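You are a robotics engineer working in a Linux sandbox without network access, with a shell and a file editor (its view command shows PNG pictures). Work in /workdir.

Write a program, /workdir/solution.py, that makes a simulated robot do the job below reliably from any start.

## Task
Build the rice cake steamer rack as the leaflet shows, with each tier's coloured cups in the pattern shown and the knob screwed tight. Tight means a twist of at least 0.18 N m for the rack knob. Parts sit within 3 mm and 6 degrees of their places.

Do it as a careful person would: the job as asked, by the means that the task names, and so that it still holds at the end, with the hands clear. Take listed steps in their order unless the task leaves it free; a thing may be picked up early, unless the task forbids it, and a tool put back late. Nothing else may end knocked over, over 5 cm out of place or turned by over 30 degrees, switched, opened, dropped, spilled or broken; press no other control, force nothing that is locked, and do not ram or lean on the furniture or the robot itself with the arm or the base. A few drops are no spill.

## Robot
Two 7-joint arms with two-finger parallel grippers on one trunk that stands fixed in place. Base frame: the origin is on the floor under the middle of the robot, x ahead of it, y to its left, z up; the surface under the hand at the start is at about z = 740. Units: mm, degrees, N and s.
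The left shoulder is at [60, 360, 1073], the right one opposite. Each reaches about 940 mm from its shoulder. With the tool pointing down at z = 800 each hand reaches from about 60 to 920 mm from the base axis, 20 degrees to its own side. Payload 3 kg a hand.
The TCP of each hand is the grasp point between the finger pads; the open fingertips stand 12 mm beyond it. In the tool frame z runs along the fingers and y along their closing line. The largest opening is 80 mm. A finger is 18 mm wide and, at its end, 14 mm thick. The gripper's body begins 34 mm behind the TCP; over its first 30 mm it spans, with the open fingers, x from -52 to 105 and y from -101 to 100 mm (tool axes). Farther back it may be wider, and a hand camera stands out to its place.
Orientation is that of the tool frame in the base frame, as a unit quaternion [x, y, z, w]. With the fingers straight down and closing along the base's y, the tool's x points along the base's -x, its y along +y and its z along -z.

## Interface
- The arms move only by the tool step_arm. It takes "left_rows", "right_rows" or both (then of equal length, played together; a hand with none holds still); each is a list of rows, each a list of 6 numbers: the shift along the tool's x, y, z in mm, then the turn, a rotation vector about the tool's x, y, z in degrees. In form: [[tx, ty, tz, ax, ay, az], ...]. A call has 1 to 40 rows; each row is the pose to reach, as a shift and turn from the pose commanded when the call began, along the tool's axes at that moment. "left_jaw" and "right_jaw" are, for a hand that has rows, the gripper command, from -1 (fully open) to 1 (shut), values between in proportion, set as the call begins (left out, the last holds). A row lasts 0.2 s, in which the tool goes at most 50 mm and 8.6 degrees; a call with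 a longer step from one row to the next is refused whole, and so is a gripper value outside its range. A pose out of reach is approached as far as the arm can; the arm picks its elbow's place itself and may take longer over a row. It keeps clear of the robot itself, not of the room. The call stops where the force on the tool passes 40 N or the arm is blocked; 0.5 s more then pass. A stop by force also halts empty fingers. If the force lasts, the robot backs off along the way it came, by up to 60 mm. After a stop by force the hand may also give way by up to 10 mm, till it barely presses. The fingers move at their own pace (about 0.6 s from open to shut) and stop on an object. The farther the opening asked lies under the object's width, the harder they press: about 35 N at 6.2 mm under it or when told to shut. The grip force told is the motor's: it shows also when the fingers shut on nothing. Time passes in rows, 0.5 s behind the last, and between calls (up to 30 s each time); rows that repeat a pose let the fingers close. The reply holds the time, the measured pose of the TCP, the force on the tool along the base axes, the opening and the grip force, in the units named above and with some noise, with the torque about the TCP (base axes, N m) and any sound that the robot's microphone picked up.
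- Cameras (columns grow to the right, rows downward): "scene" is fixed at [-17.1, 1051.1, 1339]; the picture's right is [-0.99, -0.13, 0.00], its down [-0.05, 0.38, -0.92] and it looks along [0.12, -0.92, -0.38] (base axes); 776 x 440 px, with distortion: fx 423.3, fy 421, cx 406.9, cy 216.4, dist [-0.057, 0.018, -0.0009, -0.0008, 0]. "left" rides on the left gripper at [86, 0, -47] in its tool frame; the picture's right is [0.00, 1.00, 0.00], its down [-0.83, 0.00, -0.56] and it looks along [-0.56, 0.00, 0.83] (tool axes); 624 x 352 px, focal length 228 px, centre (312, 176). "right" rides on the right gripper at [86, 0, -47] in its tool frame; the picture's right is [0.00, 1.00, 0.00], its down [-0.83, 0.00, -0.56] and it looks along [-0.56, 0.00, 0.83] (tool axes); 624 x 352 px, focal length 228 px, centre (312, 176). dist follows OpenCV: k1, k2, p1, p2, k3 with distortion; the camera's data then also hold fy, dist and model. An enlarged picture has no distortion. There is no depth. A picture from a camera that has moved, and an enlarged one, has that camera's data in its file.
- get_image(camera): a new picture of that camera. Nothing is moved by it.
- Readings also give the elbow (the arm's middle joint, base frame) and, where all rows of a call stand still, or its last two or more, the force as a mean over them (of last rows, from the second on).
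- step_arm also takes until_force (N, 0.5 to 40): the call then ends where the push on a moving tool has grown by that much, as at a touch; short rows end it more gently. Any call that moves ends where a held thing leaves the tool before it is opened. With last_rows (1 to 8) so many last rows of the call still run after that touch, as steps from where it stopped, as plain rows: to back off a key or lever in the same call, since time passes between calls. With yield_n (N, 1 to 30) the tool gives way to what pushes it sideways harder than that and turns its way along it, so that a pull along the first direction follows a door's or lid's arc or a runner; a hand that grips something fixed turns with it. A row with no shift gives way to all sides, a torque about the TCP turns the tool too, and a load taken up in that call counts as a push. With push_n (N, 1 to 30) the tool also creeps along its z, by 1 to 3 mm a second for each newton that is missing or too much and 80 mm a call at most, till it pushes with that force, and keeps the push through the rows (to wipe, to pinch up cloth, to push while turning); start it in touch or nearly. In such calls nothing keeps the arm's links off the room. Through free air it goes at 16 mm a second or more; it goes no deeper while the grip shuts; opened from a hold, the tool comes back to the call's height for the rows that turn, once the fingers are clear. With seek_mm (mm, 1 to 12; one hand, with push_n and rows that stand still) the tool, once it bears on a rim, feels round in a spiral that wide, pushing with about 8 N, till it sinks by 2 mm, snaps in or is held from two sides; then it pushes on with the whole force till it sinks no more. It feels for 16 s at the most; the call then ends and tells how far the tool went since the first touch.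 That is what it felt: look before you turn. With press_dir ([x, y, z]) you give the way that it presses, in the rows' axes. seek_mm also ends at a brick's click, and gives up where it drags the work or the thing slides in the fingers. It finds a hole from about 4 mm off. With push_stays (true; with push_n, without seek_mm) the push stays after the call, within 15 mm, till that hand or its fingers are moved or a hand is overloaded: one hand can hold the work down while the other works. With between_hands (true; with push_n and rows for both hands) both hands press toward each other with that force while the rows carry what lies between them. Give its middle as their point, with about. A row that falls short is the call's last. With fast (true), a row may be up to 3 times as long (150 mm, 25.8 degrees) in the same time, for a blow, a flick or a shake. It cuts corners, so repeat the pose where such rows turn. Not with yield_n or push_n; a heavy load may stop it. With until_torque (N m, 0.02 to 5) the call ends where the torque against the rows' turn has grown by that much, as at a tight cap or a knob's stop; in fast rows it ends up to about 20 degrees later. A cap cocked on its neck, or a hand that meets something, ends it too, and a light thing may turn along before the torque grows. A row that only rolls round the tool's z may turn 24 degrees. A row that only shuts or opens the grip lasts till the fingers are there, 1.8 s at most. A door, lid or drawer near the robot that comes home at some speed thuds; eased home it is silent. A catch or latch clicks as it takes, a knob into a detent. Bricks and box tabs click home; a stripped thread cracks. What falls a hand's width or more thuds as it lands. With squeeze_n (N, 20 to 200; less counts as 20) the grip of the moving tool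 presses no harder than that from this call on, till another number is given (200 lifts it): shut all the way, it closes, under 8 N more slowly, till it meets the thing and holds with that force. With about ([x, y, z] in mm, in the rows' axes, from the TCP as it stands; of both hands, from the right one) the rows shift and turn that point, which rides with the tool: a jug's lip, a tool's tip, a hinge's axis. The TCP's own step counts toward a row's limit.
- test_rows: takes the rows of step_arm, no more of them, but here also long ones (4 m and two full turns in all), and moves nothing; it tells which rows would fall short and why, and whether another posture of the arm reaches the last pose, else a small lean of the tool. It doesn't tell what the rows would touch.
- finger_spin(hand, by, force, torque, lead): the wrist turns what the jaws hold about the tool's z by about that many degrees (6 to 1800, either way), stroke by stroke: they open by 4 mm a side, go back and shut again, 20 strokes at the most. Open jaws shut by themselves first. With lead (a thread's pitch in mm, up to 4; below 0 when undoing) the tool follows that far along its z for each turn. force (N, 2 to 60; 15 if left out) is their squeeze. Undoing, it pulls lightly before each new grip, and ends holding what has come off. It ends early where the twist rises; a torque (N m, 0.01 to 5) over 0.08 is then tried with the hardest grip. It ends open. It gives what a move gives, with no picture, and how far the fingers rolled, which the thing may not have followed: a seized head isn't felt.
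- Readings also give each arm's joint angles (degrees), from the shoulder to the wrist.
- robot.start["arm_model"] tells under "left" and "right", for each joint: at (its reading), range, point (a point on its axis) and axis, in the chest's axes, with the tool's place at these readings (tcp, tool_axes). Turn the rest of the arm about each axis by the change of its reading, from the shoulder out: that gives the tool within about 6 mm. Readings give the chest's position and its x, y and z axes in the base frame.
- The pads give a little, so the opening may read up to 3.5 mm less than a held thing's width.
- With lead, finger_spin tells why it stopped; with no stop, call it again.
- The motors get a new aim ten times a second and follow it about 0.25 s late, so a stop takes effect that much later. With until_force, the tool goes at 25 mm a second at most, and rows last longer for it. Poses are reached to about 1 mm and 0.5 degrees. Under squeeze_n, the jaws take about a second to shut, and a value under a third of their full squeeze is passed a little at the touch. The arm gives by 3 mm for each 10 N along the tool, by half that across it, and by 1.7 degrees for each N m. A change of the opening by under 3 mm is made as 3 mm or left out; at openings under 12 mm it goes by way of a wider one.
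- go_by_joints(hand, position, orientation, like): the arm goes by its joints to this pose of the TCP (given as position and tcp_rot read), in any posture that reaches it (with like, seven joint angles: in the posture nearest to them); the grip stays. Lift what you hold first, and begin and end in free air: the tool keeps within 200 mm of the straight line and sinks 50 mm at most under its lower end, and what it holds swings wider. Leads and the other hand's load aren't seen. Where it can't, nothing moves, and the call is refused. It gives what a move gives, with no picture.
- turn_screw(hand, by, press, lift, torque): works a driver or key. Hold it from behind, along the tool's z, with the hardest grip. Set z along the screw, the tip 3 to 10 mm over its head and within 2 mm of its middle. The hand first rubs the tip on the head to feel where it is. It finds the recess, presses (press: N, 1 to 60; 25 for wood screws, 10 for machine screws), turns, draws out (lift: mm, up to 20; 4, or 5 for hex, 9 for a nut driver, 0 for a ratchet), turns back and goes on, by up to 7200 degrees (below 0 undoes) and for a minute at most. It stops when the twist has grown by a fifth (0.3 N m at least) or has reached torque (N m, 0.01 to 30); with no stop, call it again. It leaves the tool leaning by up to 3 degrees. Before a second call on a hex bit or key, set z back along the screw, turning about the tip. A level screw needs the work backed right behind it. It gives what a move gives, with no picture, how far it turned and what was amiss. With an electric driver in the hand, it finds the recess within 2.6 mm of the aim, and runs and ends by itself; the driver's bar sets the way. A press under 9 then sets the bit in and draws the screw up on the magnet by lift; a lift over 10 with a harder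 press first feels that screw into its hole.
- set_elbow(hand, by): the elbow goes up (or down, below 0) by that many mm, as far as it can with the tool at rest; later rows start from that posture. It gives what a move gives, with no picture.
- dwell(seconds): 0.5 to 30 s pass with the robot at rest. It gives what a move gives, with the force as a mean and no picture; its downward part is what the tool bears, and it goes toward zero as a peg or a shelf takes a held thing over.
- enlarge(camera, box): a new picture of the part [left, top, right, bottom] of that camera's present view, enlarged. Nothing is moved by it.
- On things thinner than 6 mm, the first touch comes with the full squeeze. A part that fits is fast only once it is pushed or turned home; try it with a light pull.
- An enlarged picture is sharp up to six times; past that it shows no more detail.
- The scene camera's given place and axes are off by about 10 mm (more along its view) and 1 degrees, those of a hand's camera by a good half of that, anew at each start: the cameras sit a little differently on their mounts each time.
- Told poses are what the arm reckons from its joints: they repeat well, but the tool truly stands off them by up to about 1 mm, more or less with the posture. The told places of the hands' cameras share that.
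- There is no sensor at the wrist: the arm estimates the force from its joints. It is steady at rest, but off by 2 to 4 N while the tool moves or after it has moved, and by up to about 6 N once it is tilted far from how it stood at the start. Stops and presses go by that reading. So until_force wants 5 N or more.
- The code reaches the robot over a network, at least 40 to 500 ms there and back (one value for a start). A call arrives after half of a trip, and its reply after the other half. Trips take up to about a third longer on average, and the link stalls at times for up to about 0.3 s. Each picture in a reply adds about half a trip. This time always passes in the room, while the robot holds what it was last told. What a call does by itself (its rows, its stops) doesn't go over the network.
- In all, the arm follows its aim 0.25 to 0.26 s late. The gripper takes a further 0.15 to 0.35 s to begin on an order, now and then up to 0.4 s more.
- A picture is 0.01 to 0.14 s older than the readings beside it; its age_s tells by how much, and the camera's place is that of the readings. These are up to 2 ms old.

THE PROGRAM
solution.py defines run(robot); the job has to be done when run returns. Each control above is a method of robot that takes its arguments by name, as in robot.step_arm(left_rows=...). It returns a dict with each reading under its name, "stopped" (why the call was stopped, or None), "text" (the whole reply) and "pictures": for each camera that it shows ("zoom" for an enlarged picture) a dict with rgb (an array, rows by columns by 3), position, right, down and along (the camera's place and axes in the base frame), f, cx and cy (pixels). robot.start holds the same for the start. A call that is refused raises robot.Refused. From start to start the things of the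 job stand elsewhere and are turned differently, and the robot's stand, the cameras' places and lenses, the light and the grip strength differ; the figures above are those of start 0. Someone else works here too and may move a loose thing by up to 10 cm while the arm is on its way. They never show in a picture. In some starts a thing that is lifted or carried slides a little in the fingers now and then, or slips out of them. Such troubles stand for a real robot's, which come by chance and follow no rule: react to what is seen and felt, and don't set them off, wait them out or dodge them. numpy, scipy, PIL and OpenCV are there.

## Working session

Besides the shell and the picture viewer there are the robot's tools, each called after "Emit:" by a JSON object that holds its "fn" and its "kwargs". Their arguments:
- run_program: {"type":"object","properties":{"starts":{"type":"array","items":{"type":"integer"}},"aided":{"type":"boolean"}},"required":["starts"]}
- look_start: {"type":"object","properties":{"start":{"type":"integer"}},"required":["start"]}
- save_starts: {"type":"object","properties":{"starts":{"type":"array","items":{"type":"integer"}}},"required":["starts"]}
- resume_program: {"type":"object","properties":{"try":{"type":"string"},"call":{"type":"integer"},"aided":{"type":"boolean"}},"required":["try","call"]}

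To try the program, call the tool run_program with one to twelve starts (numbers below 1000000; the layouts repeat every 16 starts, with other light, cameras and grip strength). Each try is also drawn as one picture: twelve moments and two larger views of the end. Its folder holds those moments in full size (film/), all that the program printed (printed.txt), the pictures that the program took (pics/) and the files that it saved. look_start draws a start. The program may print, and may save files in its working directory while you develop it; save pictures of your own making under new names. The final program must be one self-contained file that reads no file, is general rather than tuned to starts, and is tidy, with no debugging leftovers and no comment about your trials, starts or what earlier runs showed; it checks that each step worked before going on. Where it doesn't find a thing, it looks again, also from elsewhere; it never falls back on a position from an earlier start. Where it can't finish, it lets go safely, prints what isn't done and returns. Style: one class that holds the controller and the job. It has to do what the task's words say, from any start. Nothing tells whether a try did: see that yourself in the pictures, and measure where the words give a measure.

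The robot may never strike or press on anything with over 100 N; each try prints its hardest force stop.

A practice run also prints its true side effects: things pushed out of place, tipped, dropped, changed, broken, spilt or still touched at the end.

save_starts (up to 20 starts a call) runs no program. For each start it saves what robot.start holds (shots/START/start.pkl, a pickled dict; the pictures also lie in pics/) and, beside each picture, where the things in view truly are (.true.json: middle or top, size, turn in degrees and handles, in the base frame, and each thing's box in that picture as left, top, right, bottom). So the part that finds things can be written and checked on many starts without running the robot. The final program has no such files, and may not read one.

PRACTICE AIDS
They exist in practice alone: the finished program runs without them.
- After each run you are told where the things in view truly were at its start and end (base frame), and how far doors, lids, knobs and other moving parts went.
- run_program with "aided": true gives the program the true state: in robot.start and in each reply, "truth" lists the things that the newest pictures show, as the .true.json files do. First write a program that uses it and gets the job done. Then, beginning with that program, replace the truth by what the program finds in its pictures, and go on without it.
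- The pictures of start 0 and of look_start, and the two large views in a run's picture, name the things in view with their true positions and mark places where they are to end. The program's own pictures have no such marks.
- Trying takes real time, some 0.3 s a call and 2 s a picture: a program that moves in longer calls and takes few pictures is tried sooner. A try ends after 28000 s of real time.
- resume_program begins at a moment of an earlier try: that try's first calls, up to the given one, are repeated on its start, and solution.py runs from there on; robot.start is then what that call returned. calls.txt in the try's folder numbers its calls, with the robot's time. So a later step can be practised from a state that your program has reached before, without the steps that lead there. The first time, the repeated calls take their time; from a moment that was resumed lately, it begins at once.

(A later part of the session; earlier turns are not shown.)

```bash
cd /workdir; R=$(ls -d runs/* | tail -1); echo $R; sed "s/\.0\b//g; s/ None $//; s/\[\"stopped.*//; s/; the commanded.*//; s/, /,/g" $R/printed.txt | cut -c1-200 | head -c 9000
```

```text
runs/008_start5
move right [579.  29. 876.] -> [579.4,29.3,884.9] [0.5,1.3,-1.3] 34 [  20   32   18  104  -13   46 -160] stopped in row 1 (right hand): the force on the tool changed by as much as was asked
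     knob ([579,30,875],-160) base ([578,29,800],-88) tier 31
press 163.7 [578.9,29,878.5] yaw 205.1 F [-3.4,-2.4,16.3] M [-0.18,0.23,0.07] 34 35.2 [  20   18 -160] 
turn 168 [579.4,29.6,877.6] yaw -55 F [-4.5,-2,20.1] M [-0.14,0.03,0.08] 34 35.2 [ 59 -25  80] 
     knob ([579,30,868],-60) base ([579,30,800],-88) tier 31
back 172.6 [578.6,29.4,868.8] yaw 205.4 F [1,1.6,-0.5] M [-0.19,0.12,-0.06] 48.1 0 [  16   23 -157] 
shut 174.3 [578.6,29.4,868.8] yaw 205.1 F [1,1.7,-0.4] M [-0.15,0.12,-0.04] 34.4 34.8 [  16   23 -157] 
press 175.5 [578.7,29.4,868.7] yaw 205.1 F [-6,-4.4,19.6] M [-0.17,0.2,-0.04] 34.4 35.7 [  16   23 -157] 
turn 180.9 [580.2,29.4,867.7] yaw -55 F [-5.1,-5,20.8] M [-0.11,0.3,0.02] 34.4 34.7 [ 56 -22  81] 
back 185.2 [578.8,29.3,858.7] yaw 205.4 F [0.2,1,-1.5] M [-0.09,0.02,0.04] 48.5 0 [  13   26 -155] 
shut 187 [578.9,29.2,858.7] yaw 205 F [-0.2,1.2,-1.4] M [-0.07,0.02,0.02] 20.7 35.6 [  13   26 -155] 
press 188.2 [579,29.3,858.5] yaw 205 F [-7.9,-5.3,20.5] M [-0.11,0.02,0.01] 20.7 34.5 [  13   26 -154] 
turn 191.6 [580.4,30,858.3] yaw 83.4 F [1.6,-1.5,1.7] M [-0.19,0.02,0] 20 35.1 [ 32   5 -44] stopped in row 7 (right hand): the torque grew by the amount asked; th
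     knob ([580,30,866],-74) base ([580,30,800],-88) tier 30
rest 193.2 [580.4,30,858.3] yaw 83.3 F [1.8,0.4,0.6] M [-0.12,0.07,0] 20 35.2 [ 32   5 -44] 
slip10 195.1 [580.5,30.1,858.3] yaw 71.2 F [-3.7,-2.7,11.1] M [-0.16,0.16,0.03] 20 35 [ 34   3 -33] 
     knob ([580,30,866],-86) base ([580,30,800],-88) tier 26
slip20 197.1 [580.5,30.1,858.3] yaw 59.3 F [-6,-3.8,19.3] M [-0.36,0.31,0.2] 20 34.9 [ 36   1 -22] 
     knob ([580,30,866],-98) base ([580,30,800],-88) tier 15
slip30 198.4 [581.2,30.6,858.5] yaw 55.9 F [-1.8,-0.1,2.4] M [-0.27,0.14,0.15] 20 35.1 [ 37   0 -19] stopped in row 3 (right hand): the force on the tool passed its limit 
     knob ([581,31,866],-102) base ([581,31,800],-88) tier 12
undo 199.8 [581.4,30.8,858.5] yaw 58.6 F [-9.5,-6.8,28.9] M [-0.33,0.33,0.08] 20 34.7 [ 36   1 -21] 
undo 201.1 [582.4,31.6,858.3] yaw 60.7 F [-2,-0.7,2.5] M [-0.08,0.08,0.18] 20 35.3 [ 36   1 -23] stopped in row 3 (right hand): the force on the tool passed its limit 
undo 202.3 [582.6,31.7,858.3] yaw 63.4 F [-10.8,-6.9,29.7] M [-0.25,0.32,0.08] 20 34.8 [ 35   2 -26] 
undo 203.4 [583.6,32.4,858.5] yaw 65.4 F [-2.6,-0.3,1.2] M [-0.05,-0.01,0.14] 20 35 [ 34   3 -28] stopped in row 3 (right hand): the force on the tool passed its limit 
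     knob ([583,32,866],-92) base ([583,32,800],-88) tier 14
undo 205.4 [585,33.9,858.4] yaw 95.1 F [-6.3,-5.3,29.8] M [-0.03,0.28,0.04] 20 34.7 [ 29   9 -55] 
     knob ([585,34,866],-62) base ([585,34,800],-87) tier 36
redo 207.2 [585,33.9,858.3] yaw 87.6 F [-5.5,-4,30] M [-0.36,0.43,0.24] 20 34.9 [ 30   7 -48] 
redo 208.6 [585.1,33.9,858.3] yaw 79.7 F [-6,-4.9,31.3] M [-0.25,0.21,0.33] 20 35.3 [ 31   6 -40] 
redo 210 [585.1,34,858.3] yaw 71.7 F [-6.6,-5.6,30.6] M [-0.17,0.16,0.18] 20 35.1 [ 33   4 -33] 
redo 211.5 [585.2,34,858.3] yaw 63.8 F [-6.8,-5.7,30.6] M [-0.16,0.18,0.17] 20 35.3 [ 34   3 -26] 
redo 212.9 [585.2,33.9,858.3] yaw 55.8 F [-6.4,-4.4,30] M [-0.58,-0.01,0.2] 20 34.5 [ 36   1 -18] 
redo 214.3 [585.3,33.9,858.3] yaw 47.9 F [-6.8,-4.5,29.7] M [-0.62,-0.02,0.18] 20 35.1 [ 37   0 -11] 
redo 215.7 [585.3,34,858.3] yaw 40 F [-7.3,-5.4,29.3] M [-0.43,-0.05,0.14] 20 34.8 [38 -2 -4] 
redo 217.2 [585.4,34,858.3] yaw 31.9 F [-8.7,-6,31.2] M [-0.46,-0.04,0.18] 20 35.3 [40 -3  3] 
     knob ([585,34,866],-126) base ([585,34,800],-87) tier 2
```

```bash
cd /workdir; ls; ls dev tmp runs; cat dev/base.py; cat dev/geo.py
```

```text
dev
pics
runs
shots
solution.py
start0
tmp
dev:
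base.py
e1.py
e2.py
e3.py
e4.py
e5.py
e6.py
e7.py
geo.py

runs:
002_start0
003_start0
004_start0
005_start17
005_start18
005_start22
005_start23
005_start25
005_start28
005_start29
005_start30
006_start5
007_start5
008_start5

tmp:
a.png
b.png
ba.py
ba2.py
gp.py
grid.py
he0.npy
m0.png
m1.png
m2.png
m3.png
mont.py
ov.py
import numpy as np, cv2, pickle, time
from scipy.spatial.transform import Rotation as Rot

DOWN = np.diag([-1.0, 1.0, -1.0])
def rz(a): return Rot.from_euler('z', a, degrees=True).as_matrix()
def ry(a): return Rot.from_euler('y', a, degrees=True).as_matrix()
def rx(a): return Rot.from_euler('x', a, degrees=True).as_matrix()
SH = {'left': np.array([60., 360, 1073]), 'right': np.array([60., -360, 1073])}
def split(h, p, R):
    z = R[:, 2]
    ax = np.cross([0, 0, -1], z); s = np.linalg.norm(ax)
    lean = ax / max(s, 1e-9) * np.degrees(np.arctan2(s, -z[2]))
    M = Rot.from_rotvec(lean, degrees=True).as_matrix().T @ R @ DOWN
    yaw = np.degrees(np.arctan2(M[1, 0], M[0, 0]))
    w = p - 207 * z - SH[h]
    mid = np.degrees(np.arctan2(w[1], w[0])) + (-45 if h == 'left' else 45)
    return np.r_[p, lean, mid + (yaw - mid + 180) % 360 - 180]
def join(v):
    return v[:3], Rot.from_rotvec(v[3:6], degrees=True).as_matrix() @ rz(v[6]) @ DOWN

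class C:
    def __init__(s, robot):
        s.r = robot; s.last = robot.start; s.note(robot.start); s.quiet = False
    def note(s, rep):
        if 'left_position' in rep: s.last = rep
        if rep.get('truth'): s.tr = rep['truth']
        return rep
    def pose(s, h):
        return np.array(s.last[h + '_position'], float), Rot.from_quat(s.last[h + '_tcp_rot']).as_matrix()
    def rows(s, h, poses, step, turn):
        p0, R0 = s.pose(h); a = split(h, p0, R0); out = []
        for p, R in poses:
            b = split(h, np.array(p, float), R); d = b - a
            n = int(max(1, np.ceil(np.linalg.norm(d[:3]) / step), np.ceil(np.hypot(np.linalg.norm(d[3:6]), d[6]) / turn)))
            for i in range(n):
                q, Q = join(a + d * (i + 1) / n)
                out.append([float(v) for v in np.r_[R0.T @ (q - p0), Rot.from_matrix(R0.T @ Q).as_rotvec(degrees=True)]])
            a = b
        return out
    def test(s, h, poses):
        return s.r.test_rows(**{h + '_rows': s.rows(h, poses, 300, 45)})['text']
    def move(s, h, p, R=None, step=45, turn=7.5, hold=0, jaw=None, **kw):
        R = s.pose(h)[1] if R is None else R
        while True:
            rows = s.rows(h, [(p, R)], step, turn)
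            more = len(rows) + hold > 40
            a = {h + '_rows': rows[:30] if more else rows + [rows[-1]] * hold}
            if jaw is not None: a[h + '_jaw'] = jaw
            rep = s.note(s.r.step_arm(**a, **kw))
            if not more or rep['stopped'] or 'out of reach' in rep['text']: break
        extra = [l for l in rep['text'].split('\n') if not l.startswith(('left_', 'right_', 'time', 'chest', 'left joints', 'right joints', 'head pan'))]
        if not s.quiet or extra: print('move', h, np.round(p, 1), '->', rep[h + '_position'], rep[h + '_ft_force'], rep[h + '_finger_gap'], np.round(rep[h + '_joint angles']).astype(int), rep['stopped'], extra or '')
        return rep
    def pic(s, cam, box=None, name=None):
        rep = s.r.get_image(camera=cam) if box is None else s.r.enlarge(camera=cam, box=box)
        s.note(rep)
        p = rep['pictures'][cam if box is None else 'zoom']
        if name:
            pickle.dump((p, {k: v for k, v in s.last.items() if k != 'pictures'}, rep.get('truth')), open(name + '.pkl', 'wb'))
        return p
    def lookpose(s, target, dist, yaw, elev):
        R = rz(yaw) @ ry(elev - 55.86) @ DOWN
        cam = np.array(target, float) - dist * (R @ np.array([-0.5612, 0, 0.8277]))
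        return cam - R @ np.array([86, 0, -47.0]), R
    def look(s, h, target, dist, yaw, elev):
        return s.move(h, *s.lookpose(target, dist, yaw, elev), hold=2)
    def zoom(s, cam, k, name=None, at=(312, 176)):
        w, hh = 312 / k, 176 / k
        at = np.clip(at, [w, hh], [624 - w, 352 - hh])
        return s.pic(cam, [float(at[0] - w), float(at[1] - hh), float(at[0] + w), float(at[1] + hh)], name)
    def reach(s, h, p, R):
        w = np.array(p) - 207 * R[:, 2] - SH[h]
        e = -w * [1, 1, 0]; e = e - R[:, 2] * (e @ R[:, 2]); e /= np.linalg.norm(e)
        return np.linalg.norm(w + 88 * e)
    def az(s, h, p): return np.degrees(np.arctan2(p[1] - SH[h][1], p[0] - SH[h][0]))
    def find(s, name): return [t for t in s.tr if name in t['name']]
    def px(s, h, X):
        p, R = s.pose(h); q = R.T @ (np.array(X) - p) - [86, 0, -47]
        z = q @ [-0.5612, 0, 0.8277]
        return 312 + 228.4 * q[1] / z, 176 + 228.4 * (q @ [-0.8277, 0, -0.5612]) / z
import numpy as np, cv2, pickle
from scipy.spatial.transform import Rotation as Rot
from scipy.optimize import least_squares
from scipy import ndimage as ni
def load(d,n): return pickle.load(open(f'{d}/{n}.pkl','rb'))
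def cam(p,he):
    R=np.array([p['right'],p['down'],p['along']]).T
    u,_,v=np.linalg.svd(R); R=u@v
    return np.array(p['position'])+R@he[:3], R@Rot.from_rotvec(he[3:6],degrees=True).as_matrix()
def proj(p,he,X):
    c,R=cam(p,he); q=(np.asarray(X)-c)@R
    f=p['f']*(1+he[6]/100 if len(he)>6 else 1)
    return q[...,:2]/q[...,2:]*f+[p['cx']-.5,p['cy']-.5]
def back(p,he,uv,z):
    c,R=cam(p,he); uv=np.asarray(uv,float)
    d=np.concatenate([(uv-[p['cx']-.5,p['cy']-.5])/p['f'],np.ones(uv.shape[:-1]+(1,))],-1)@R.T
    return c+d*((z-c[2])/d[...,2])[...,None]
def holes(g):
    r1,r2,r3,r4,a=g
    return np.array([[r*np.cos(np.radians(30+60*k+b)),r*np.sin(np.radians(30+60*k+b)),0] for k in range(6) for r,b in [(r1,0),(r2,0),(r3,0),(r4,a),(r4,-a)]])
def blobs(p,s):
    g=np.log(p['rgb'].astype(float).mean(2)+8)
    d=ni.gaussian_filter(g,s*1.8)-ni.gaussian_filter(g,s*.7)
    m=(d==ni.maximum_filter(d,5))&(d>0.12)
    out=[]
    for y,x in zip(*np.nonzero(m)):
        if 0<x<623 and 0<y<351:
            out.append([x+.5*(d[y,x-1]-d[y,x+1])/(d[y,x-1]+d[y,x+1]-2*d[y,x]),y+.5*(d[y-1,x]-d[y+1,x])/(d[y-1,x]+d[y+1,x]-2*d[y,x])])
    return np.array(out)
```

```bash
cd /workdir; cat dev/e7.py; echo ------; cat dev/e5.py; echo -----; cat dev/e4.py; echo ----; cat tmp/gp.py
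```

```text
def run(robot):
    c = C(robot); h = 'right'; c.quiet = True
    def get(n):
        t = c.find(n)[0]; return t['centre'], t['yaw']
    def st(tag, **kw):
        r = c.note(robot.step_arm(**kw))
        print(tag, r['time_s'], r['right_position'], 'yaw %.1f' % split(h, *c.pose(h))[6], 'F', r['right_ft_force'], 'M', r['right_moment'], r['right_finger_gap'], r['right_gripper_force'], np.round(r['right_joint angles']).astype(int)[[0, 2, 6]], (r['stopped'] or '')[:70])
        return r
    def roll(a, per=22.5): 
        n = int(np.ceil(abs(a) / per)); return [[0, 0, 0, 0, 0, a * (i + 1) / n] for i in range(n)]
    def state():
        c.pic(h); print('     knob', get('knob'), 'base', get('base'), 'tier', get('tier')[1])
    Z = [[0] * 6]
    c.move(h, [450, -200, 1000], DOWN); c.pic(h)
    G = np.array(get('knob')[0]) + [0, 0, 11]; R = rz(60) @ DOWN
    c.move(h, [G[0], G[1], 950], R, jaw=-0.3); c.move(h, G + [0, 0, 90], R); r = c.move(h, G, R, until_force=8, hold=1)
    if r['stopped']: return
    c.move(h, G, R, jaw=1, squeeze_n=200, hold=3)
    c.move(h, [G[0], G[1], 950], R); c.pic(h)
    B = get('base')[0]
    P = np.array([B[0], B[1], 860 + 26 + 5]); R = rz(205) @ DOWN
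    c.move(h, [P[0], P[1], 950], R); c.move(h, P, R, hold=2); c.move(h, (P + c.pose(h)[0]) / 2, R, hold=1)
    r = c.move(h, P - [0, 0, 15], R, until_force=5, hold=2); state()
    for i in range(11):
        st('press', right_rows=Z * 3, push_n=20)
        r = st('turn', right_rows=roll(260), push_n=20, until_torque=0.3)
        if i in (0, 5, 6, 7) or r['stopped']: state()
        if r['stopped']: break
        c.move(h, c.pose(h)[0] + [0, 0, 1], None, jaw=-0.2)
        st('back', right_rows=roll(-260))
        st('shut', right_rows=Z, right_jaw=1)
    st('rest', right_rows=Z * 4)
    for push in (10, 20, 30):
        st('slip%d' % push, right_rows=roll(12, 3) + roll(12, 3)[-1:] * 2, push_n=push); state()
    st('undo', right_rows=roll(-3, 1), push_n=30); st('undo', right_rows=roll(-3, 1), push_n=30); st('undo', right_rows=roll(-3, 1), push_n=30); st('undo', right_rows=roll(-10, 3), push_n=30); state()
    st('undo', right_rows=roll(-30, 5), push_n=30); state()
    for i in range(8): st('redo', right_rows=roll(8, 2), push_n=30)
    state()
------
def run(robot):
    c = C(robot)
    def show(r): print('   ', [l for l in r['text'].split('\n') if not l.startswith(('left_', 'chest', 'left joints', 'head', 'right_el', 'right_tcp'))])
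    def get(n): return c.find(n)[0]
    def fine(h, p, R):
        c.move(h, p, R, hold=1)
        for i in range(3):
            if np.linalg.norm(c.pose(h)[0] - p) < 0.3: break
            c.move(h, p, R, hold=1)
    c.move('right', [450, -300, 1000], DOWN)
    c.move('left', [450, 250, 1000], DOWN); c.pic('left')
    B = np.array(get('base')['centre']); yaw = get('base')['yaw']
    cups = [t for t in c.find('cup') if t['tilt'] == 0 and 400 < t['centre'][0] < 700]
    for t, k in zip(cups, (3, 5, 4)):
        X = np.array(t['centre']) + [0, 0, 14]; R = ry(-8) @ DOWN
        G = X + [0, 0, -2]
        c.move('left', G + [0, 0, 140], R, jaw=-0.6); fine('left', G + [0, 0, 30], R)
        c.move('left', G, R, until_force=8, hold=1)
        c.zoom('left', 2, f'pre{k}', (312, 260))
        r = c.move('left', G, R, jaw=1, squeeze_n=20); print(r['left_gripper_force'])
        c.move('left', G + [0, 0, 140], R); c.zoom('left', 2, f'held{k}', (312, 260)); print([q for q in c.find('cup') if q['centre'][2] > 800])
        a = yaw + 60 * k; P = B + [64 * np.cos(np.radians(a)), 64 * np.sin(np.radians(a)), 755 + 26 - 800]
        R = rz(a - 180) @ R
        c.move('left', P + [0, 0, 135], R); fine('left', P + [0, 0, 35], R); c.pic('left', name=f'hov{k}'); c.zoom('left', 1.6, f'hovz{k}', (312, 240))
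        c.move('left', P + [0, 0, -3], R, until_force=5, hold=1)
        c.move('left', c.pose('left')[0], R, jaw=-0.35, hold=1)
        c.move('left', P + [0, 0, 135], R); c.pic('left', name=f'after{k}'); print(P, [q for q in c.find('cup') if np.linalg.norm(np.array(q['centre']) - B) < 100], get('base'))
    c.move('left', [400, 560, 1060], DOWN)
    h = 'right'; c.pic(h)
    for n, dz, end in (('spacer', 26 - 6, 830), ('tier', 19 - 8, 836), ('knob', 15 - 4, 884)):
        c.move(h, [450, -200, 1000], DOWN); c.pic(h)
        t = get(n); G = np.array(t['centre']) + [0, 0, dz]; R = rz(20) @ DOWN
        c.move(h, [G[0], G[1], 950], R, jaw=-0.3); fine(h, G + [0, 0, 30], R); c.move(h, G, R, until_force=8, hold=1); fine(h, G, R)
        c.zoom(h, 1.5, f'pre{n}', (312, 260))
        r = c.move(h, G, R, jaw=1, squeeze_n=200); print(r['right_gripper_force'])
        c.move(h, [G[0], G[1], 950], R, hold=3); c.zoom(h, 1.5, f'held{n}', (312, 260)); c.pic(h, name=f'heldw{n}'); print(get(n))
        B = np.array(get('base')['centre'])
        if n == 'tier': R = rz((get('base')['yaw'] - t['yaw'] + 30) % 60 - 30) @ R
        low = G[2] - t['foot_top_z'][0]
        P = np.array([B[0], B[1], 860 + low + 5])
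        c.move(h, [P[0], P[1], 950], R); fine(h, P, R); c.pic(h, name=f'hov{n}'); c.zoom(h, 2.5, f'hovz{n}', (312, 240)); print(get(n), get('base'))
        if n != 'knob':
            r = c.move(h, P - [0, 0, 15], R, until_force=6, hold=2)
            if r['stopped']:
                r = c.note(robot.step_arm(right_rows=[[0] * 6] * 3, push_n=8, seek_mm=4)); show(r)
            r = c.move(h, np.r_[c.pose(h)[0][:2], end], R, until_force=8, hold=2)
            c.pic(h); print(get(n), get('base'))
            c.move(h, c.pose(h)[0], R, jaw=-0.2, hold=2)
            c.move(h, [P[0], P[1], 950], R); c.pic(h, name=f'after{n}'); print(get(n), get('base'))
        else:
            r = c.move(h, P - [0, 0, 15], R, until_force=6, hold=2); c.pic(h); print(get(n), get('base'))
            for i in range(4):
                r = c.note(robot.finger_spin(hand=h, by=1800, force=20, torque=0.25, lead=1.25)); show(r); print({k: v for k, v in r.items() if not k.startswith(('left_', 'right_', 'chest', 'text', 'truth'))})
                c.pic(h, name=f'spin{i}'); print(get(n), get('base'), get('tier'))
                if r['stopped']: break
            c.move(h, [P[0], P[1], 980], R, jaw=-1)
-----
def run(robot):
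    c = C(robot); c.quiet = True
    PARK = {'left': [400, 560, 1060], 'right': [400, -560, 1060]}
    known = {}
    def upd():
        for n in ('base', 'tier', 'knob', 'spacer'):
            f = c.find(n)
            if f: known[n] = f[0]
    c.move('right', PARK['right'], DOWN)
    cups = {}
    for h, sg in (('left', 1), ('right', -1)):
        for i, (x, y) in enumerate([(380, 410), (630, 390), (600, 120), (390, 120)]):
            R = ry(19) @ DOWN
            c.move(h, np.array([x, sg * y, 1130]) - R @ [86, 0, -47], R, hold=1)
            c.pic(h, name=f'sur_{h}{i}'); upd()
            for t in c.find('cup'): cups[tuple(t['centre'])] = t
            if h == 'right' or i > 1:
                for n in ('spacer', 'knob'):
                    if n in known:
                        u, v = c.px(h, known[n]['centre'])
                        if 120 < u < 504 and 30 < v < 240: c.zoom(h, 5, f'z{n}_{h}{i}', (u, v))
        for i, (rel, el, d) in enumerate([(0, 68, 320), (70, 66, 260), (0, 42, 270), (-70, 66, 260)]):
            B = np.array(known['base']['centre']) - [0, 0, 45]
            c.look(h, B, d, c.az(h, B) + rel, el); c.zoom(h, 1.8, f'cal_{h}{i}'); upd()
        if h == 'left':
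            cs = list(cups.values()); cs.sort(key=lambda t: -t['tilt'])
            for i, t in enumerate(cs[:2] + cs[-2:]):
                X = np.array(t['centre']); a = c.az(h, X); rho = np.linalg.norm((X - SH[h])[:2])
                R = rz(a) @ ry(30 if rho < 330 else -15 if rho > 760 else 0) @ DOWN
                p = X + [0, 0, 12] - 70 * R[:, 2]
                c.move(h, [p[0], p[1], 920], R); c.move(h, p, R, hold=1); c.zoom(h, 2.5, f'cup{i}', c.px(h, X)); c.move(h, [p[0], p[1], 920], R)
        else:
            for n in ('tier', 'knob', 'spacer'):
                if n not in known: print('unseen', n); continue
                X = np.array(known[n]['centre']); a = c.az(h, X); rho = np.linalg.norm((X - SH[h])[:2])
                R = rz(a) @ ry(30 if rho < 360 else 0) @ DOWN
                p = X + [0, 0, 15] - 100 * R[:, 2]
                c.move(h, [p[0], p[1], 930], R); c.move(h, p, R, hold=1); c.zoom(h, 1.4 if n == 'tier' else 3, f'near_{n}', c.px(h, X)); upd(); c.move(h, [p[0], p[1], 930], R)
        if h == 'left': c.move(h, PARK[h], DOWN)
    print(c.last['left_joint angles'], c.last['right_joint angles'])
----
import sys,cv2,numpy as np,pickle
out=sys.argv[1]; cols=int(sys.argv[2]); d=sys.argv[3]
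ims=[]
for f in sys.argv[4:]:
    p=pickle.load(open(f'{d}/{f}.pkl','rb'))[0]
    im=p['rgb'][::-1,::-1,::-1].copy()
    cv2.putText(im,f,(3,14),0,0.45,(0,0,255),1)
    ims.append(im)
while len(ims)%cols: ims.append(np.zeros_like(ims[0]))
cv2.imwrite(out,np.vstack([np.hstack(ims[i:i+cols]) for i in range(0,len(ims),cols)]))
```

```bash
cd /workdir; cut -c1-200 runs/008_start5/printed.txt | head -70; tail -n 12 runs/008_start5/calls.txt | cut -c1-200; grep -n "" runs/008_start5/calls.txt | sed -n 120,150p | cut -c1-160
```

```text
move right [579.  29. 876.] -> [579.4, 29.3, 884.9] [0.5, 1.3, -1.3] 34.0 [  20   32   18  104  -13   46 -160] stopped in row 1 (right hand): the force on the tool changed by as much as was asked; the
     knob ([579.0, 30.0, 875.0], -160.0) base ([578.0, 29.0, 800.0], -88.0) tier 31.0
press 163.7 [578.9, 29.0, 878.5] yaw 205.1 F [-3.4, -2.4, 16.3] M [-0.18, 0.23, 0.07] 34.0 35.2 [  20   18 -160] 
turn 168.0 [579.4, 29.6, 877.6] yaw -55.0 F [-4.5, -2.0, 20.1] M [-0.14, 0.03, 0.08] 34.0 35.2 [ 59 -25  80] 
     knob ([579.0, 30.0, 868.0], -60.0) base ([579.0, 30.0, 800.0], -88.0) tier 31.0
back 172.6 [578.6, 29.4, 868.8] yaw 205.4 F [1.0, 1.6, -0.5] M [-0.19, 0.12, -0.06] 48.1 0.0 [  16   23 -157] 
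shut 174.3 [578.6, 29.4, 868.8] yaw 205.1 F [1.0, 1.7, -0.4] M [-0.15, 0.12, -0.04] 34.4 34.8 [  16   23 -157] 
press 175.5 [578.7, 29.4, 868.7] yaw 205.1 F [-6.0, -4.4, 19.6] M [-0.17, 0.2, -0.04] 34.4 35.7 [  16   23 -157] 
turn 180.9 [580.2, 29.4, 867.7] yaw -55.0 F [-5.1, -5.0, 20.8] M [-0.11, 0.3, 0.02] 34.4 34.7 [ 56 -22  81] 
back 185.2 [578.8, 29.3, 858.7] yaw 205.4 F [0.2, 1.0, -1.5] M [-0.09, 0.02, 0.04] 48.5 0.0 [  13   26 -155] 
shut 187.0 [578.9, 29.2, 858.7] yaw 205.0 F [-0.2, 1.2, -1.4] M [-0.07, 0.02, 0.02] 20.7 35.6 [  13   26 -155] 
press 188.2 [579.0, 29.3, 858.5] yaw 205.0 F [-7.9, -5.3, 20.5] M [-0.11, 0.02, 0.01] 20.7 34.5 [  13   26 -154] 
turn 191.6 [580.4, 30.0, 858.3] yaw 83.4 F [1.6, -1.5, 1.7] M [-0.19, 0.02, 0.0] 20.0 35.1 [ 32   5 -44] stopped in row 7 (right hand): the torque grew by the amount asked; th
     knob ([580.0, 30.0, 866.0], -74.0) base ([580.0, 30.0, 800.0], -88.0) tier 30.0
rest 193.2 [580.4, 30.0, 858.3] yaw 83.3 F [1.8, 0.4, 0.6] M [-0.12, 0.07, 0.0] 20.0 35.2 [ 32   5 -44] 
slip10 195.1 [580.5, 30.1, 858.3] yaw 71.2 F [-3.7, -2.7, 11.1] M [-0.16, 0.16, 0.03] 20.0 35.0 [ 34   3 -33] 
     knob ([580.0, 30.0, 866.0], -86.0) base ([580.0, 30.0, 800.0], -88.0) tier 26.0
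slip20 197.1 [580.5, 30.1, 858.3] yaw 59.3 F [-6.0, -3.8, 19.3] M [-0.36, 0.31, 0.2] 20.0 34.9 [ 36   1 -22] 
     knob ([580.0, 30.0, 866.0], -98.0) base ([580.0, 30.0, 800.0], -88.0) tier 15.0
slip30 198.4 [581.2, 30.6, 858.5] yaw 55.9 F [-1.8, -0.1, 2.4] M [-0.27, 0.14, 0.15] 20.0 35.1 [ 37   0 -19] stopped in row 3 (right hand): the force on the tool passed its limit 
     knob ([581.0, 31.0, 866.0], -102.0) base ([581.0, 31.0, 800.0], -88.0) tier 12.0
undo 199.8 [581.4, 30.8, 858.5] yaw 58.6 F [-9.5, -6.8, 28.9] M [-0.33, 0.33, 0.08] 20.0 34.7 [ 36   1 -21] 
undo 201.1 [582.4, 31.6, 858.3] yaw 60.7 F [-2.0, -0.7, 2.5] M [-0.08, 0.08, 0.18] 20.0 35.3 [ 36   1 -23] stopped in row 3 (right hand): the force on the tool passed its limit 
undo 202.3 [582.6, 31.7, 858.3] yaw 63.4 F [-10.8, -6.9, 29.7] M [-0.25, 0.32, 0.08] 20.0 34.8 [ 35   2 -26] 
undo 203.4 [583.6, 32.4, 858.5] yaw 65.4 F [-2.6, -0.3, 1.2] M [-0.05, -0.01, 0.14] 20.0 35.0 [ 34   3 -28] stopped in row 3 (right hand): the force on the tool passed its limit 
     knob ([583.0, 32.0, 866.0], -92.0) base ([583.0, 32.0, 800.0], -88.0) tier 14.0
undo 205.4 [585.0, 33.9, 858.4] yaw 95.1 F [-6.3, -5.3, 29.8] M [-0.03, 0.28, 0.04] 20.0 34.7 [ 29   9 -55] 
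     knob ([585.0, 34.0, 866.0], -62.0) base ([585.0, 34.0, 800.0], -87.0) tier 36.0
redo 207.2 [585.0, 33.9, 858.3] yaw 87.6 F [-5.5, -4.0, 30.0] M [-0.36, 0.43, 0.24] 20.0 34.9 [ 30   7 -48] 
redo 208.6 [585.1, 33.9, 858.3] yaw 79.7 F [-6.0, -4.9, 31.3] M [-0.25, 0.21, 0.33] 20.0 35.3 [ 31   6 -40] 
redo 210.0 [585.1, 34.0, 858.3] yaw 71.7 F [-6.6, -5.6, 30.6] M [-0.17, 0.16, 0.18] 20.0 35.1 [ 33   4 -33] 
redo 211.5 [585.2, 34.0, 858.3] yaw 63.8 F [-6.8, -5.7, 30.6] M [-0.16, 0.18, 0.17] 20.0 35.3 [ 34   3 -26] 
redo 212.9 [585.2, 33.9, 858.3] yaw 55.8 F [-6.4, -4.4, 30.0] M [-0.58, -0.01, 0.2] 20.0 34.5 [ 36   1 -18] 
redo 214.3 [585.3, 33.9, 858.3] yaw 47.9 F [-6.8, -4.5, 29.7] M [-0.62, -0.02, 0.18] 20.0 35.1 [ 37   0 -11] 
redo 215.7 [585.3, 34.0, 858.3] yaw 40.0 F [-7.3, -5.4, 29.3] M [-0.43, -0.05, 0.14] 20.0 34.8 [38 -2 -4] 
redo 217.2 [585.4, 34.0, 858.3] yaw 31.9 F [-8.7, -6.0, 31.2] M [-0.46, -0.04, 0.18] 20.0 35.3 [40 -3  3] 
     knob ([585.0, 34.0, 866.0], -126.0) base ([585.0, 34.0, 800.0], -87.0) tier 2.0
163 203.5 s get_image
164 205.4 s step_arm
165 205.7 s get_image
166 207.2 s step_arm
167 208.6 s step_arm
168 210.0 s step_arm
169 211.5 s step_arm
170 212.9 s step_arm
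171 214.3 s step_arm
172 215.7 s step_arm
173 217.2 s step_arm
174 217.3 s get_image
120:120 138.3 s step_arm
121:121 139.5 s step_arm
122:122 139.6 s get_image
123:123 141.5 s step_arm
124:124 141.6 s get_image
125:125 142.5 s step_arm
126:126 142.6 s get_image
127:127 145.1 s step_arm
128:128 146.3 s step_arm
129:129 150.7 s step_arm
130:130 152.2 s step_arm
131:131 153.8 s step_arm
132:132 153.9 s get_image
133:133 158.6 s step_arm
134:134 160.0 s step_arm
135:135 161.1 s step_arm
136:136 162.3 s step_arm
137:137 162.4 s get_image
138:138 163.7 s step_arm
139:139 168.0 s step_arm
140:140 168.1 s get_image
141:141 169.5 s step_arm
142:142 172.6 s step_arm
143:143 174.3 s step_arm
144:144 175.5 s step_arm
145:145 180.9 s step_arm
146:146 182.2 s step_arm
147:147 185.2 s step_arm
148:148 187.0 s step_arm
149:149 188.2 s step_arm
150:150 191.6 s step_arm
```

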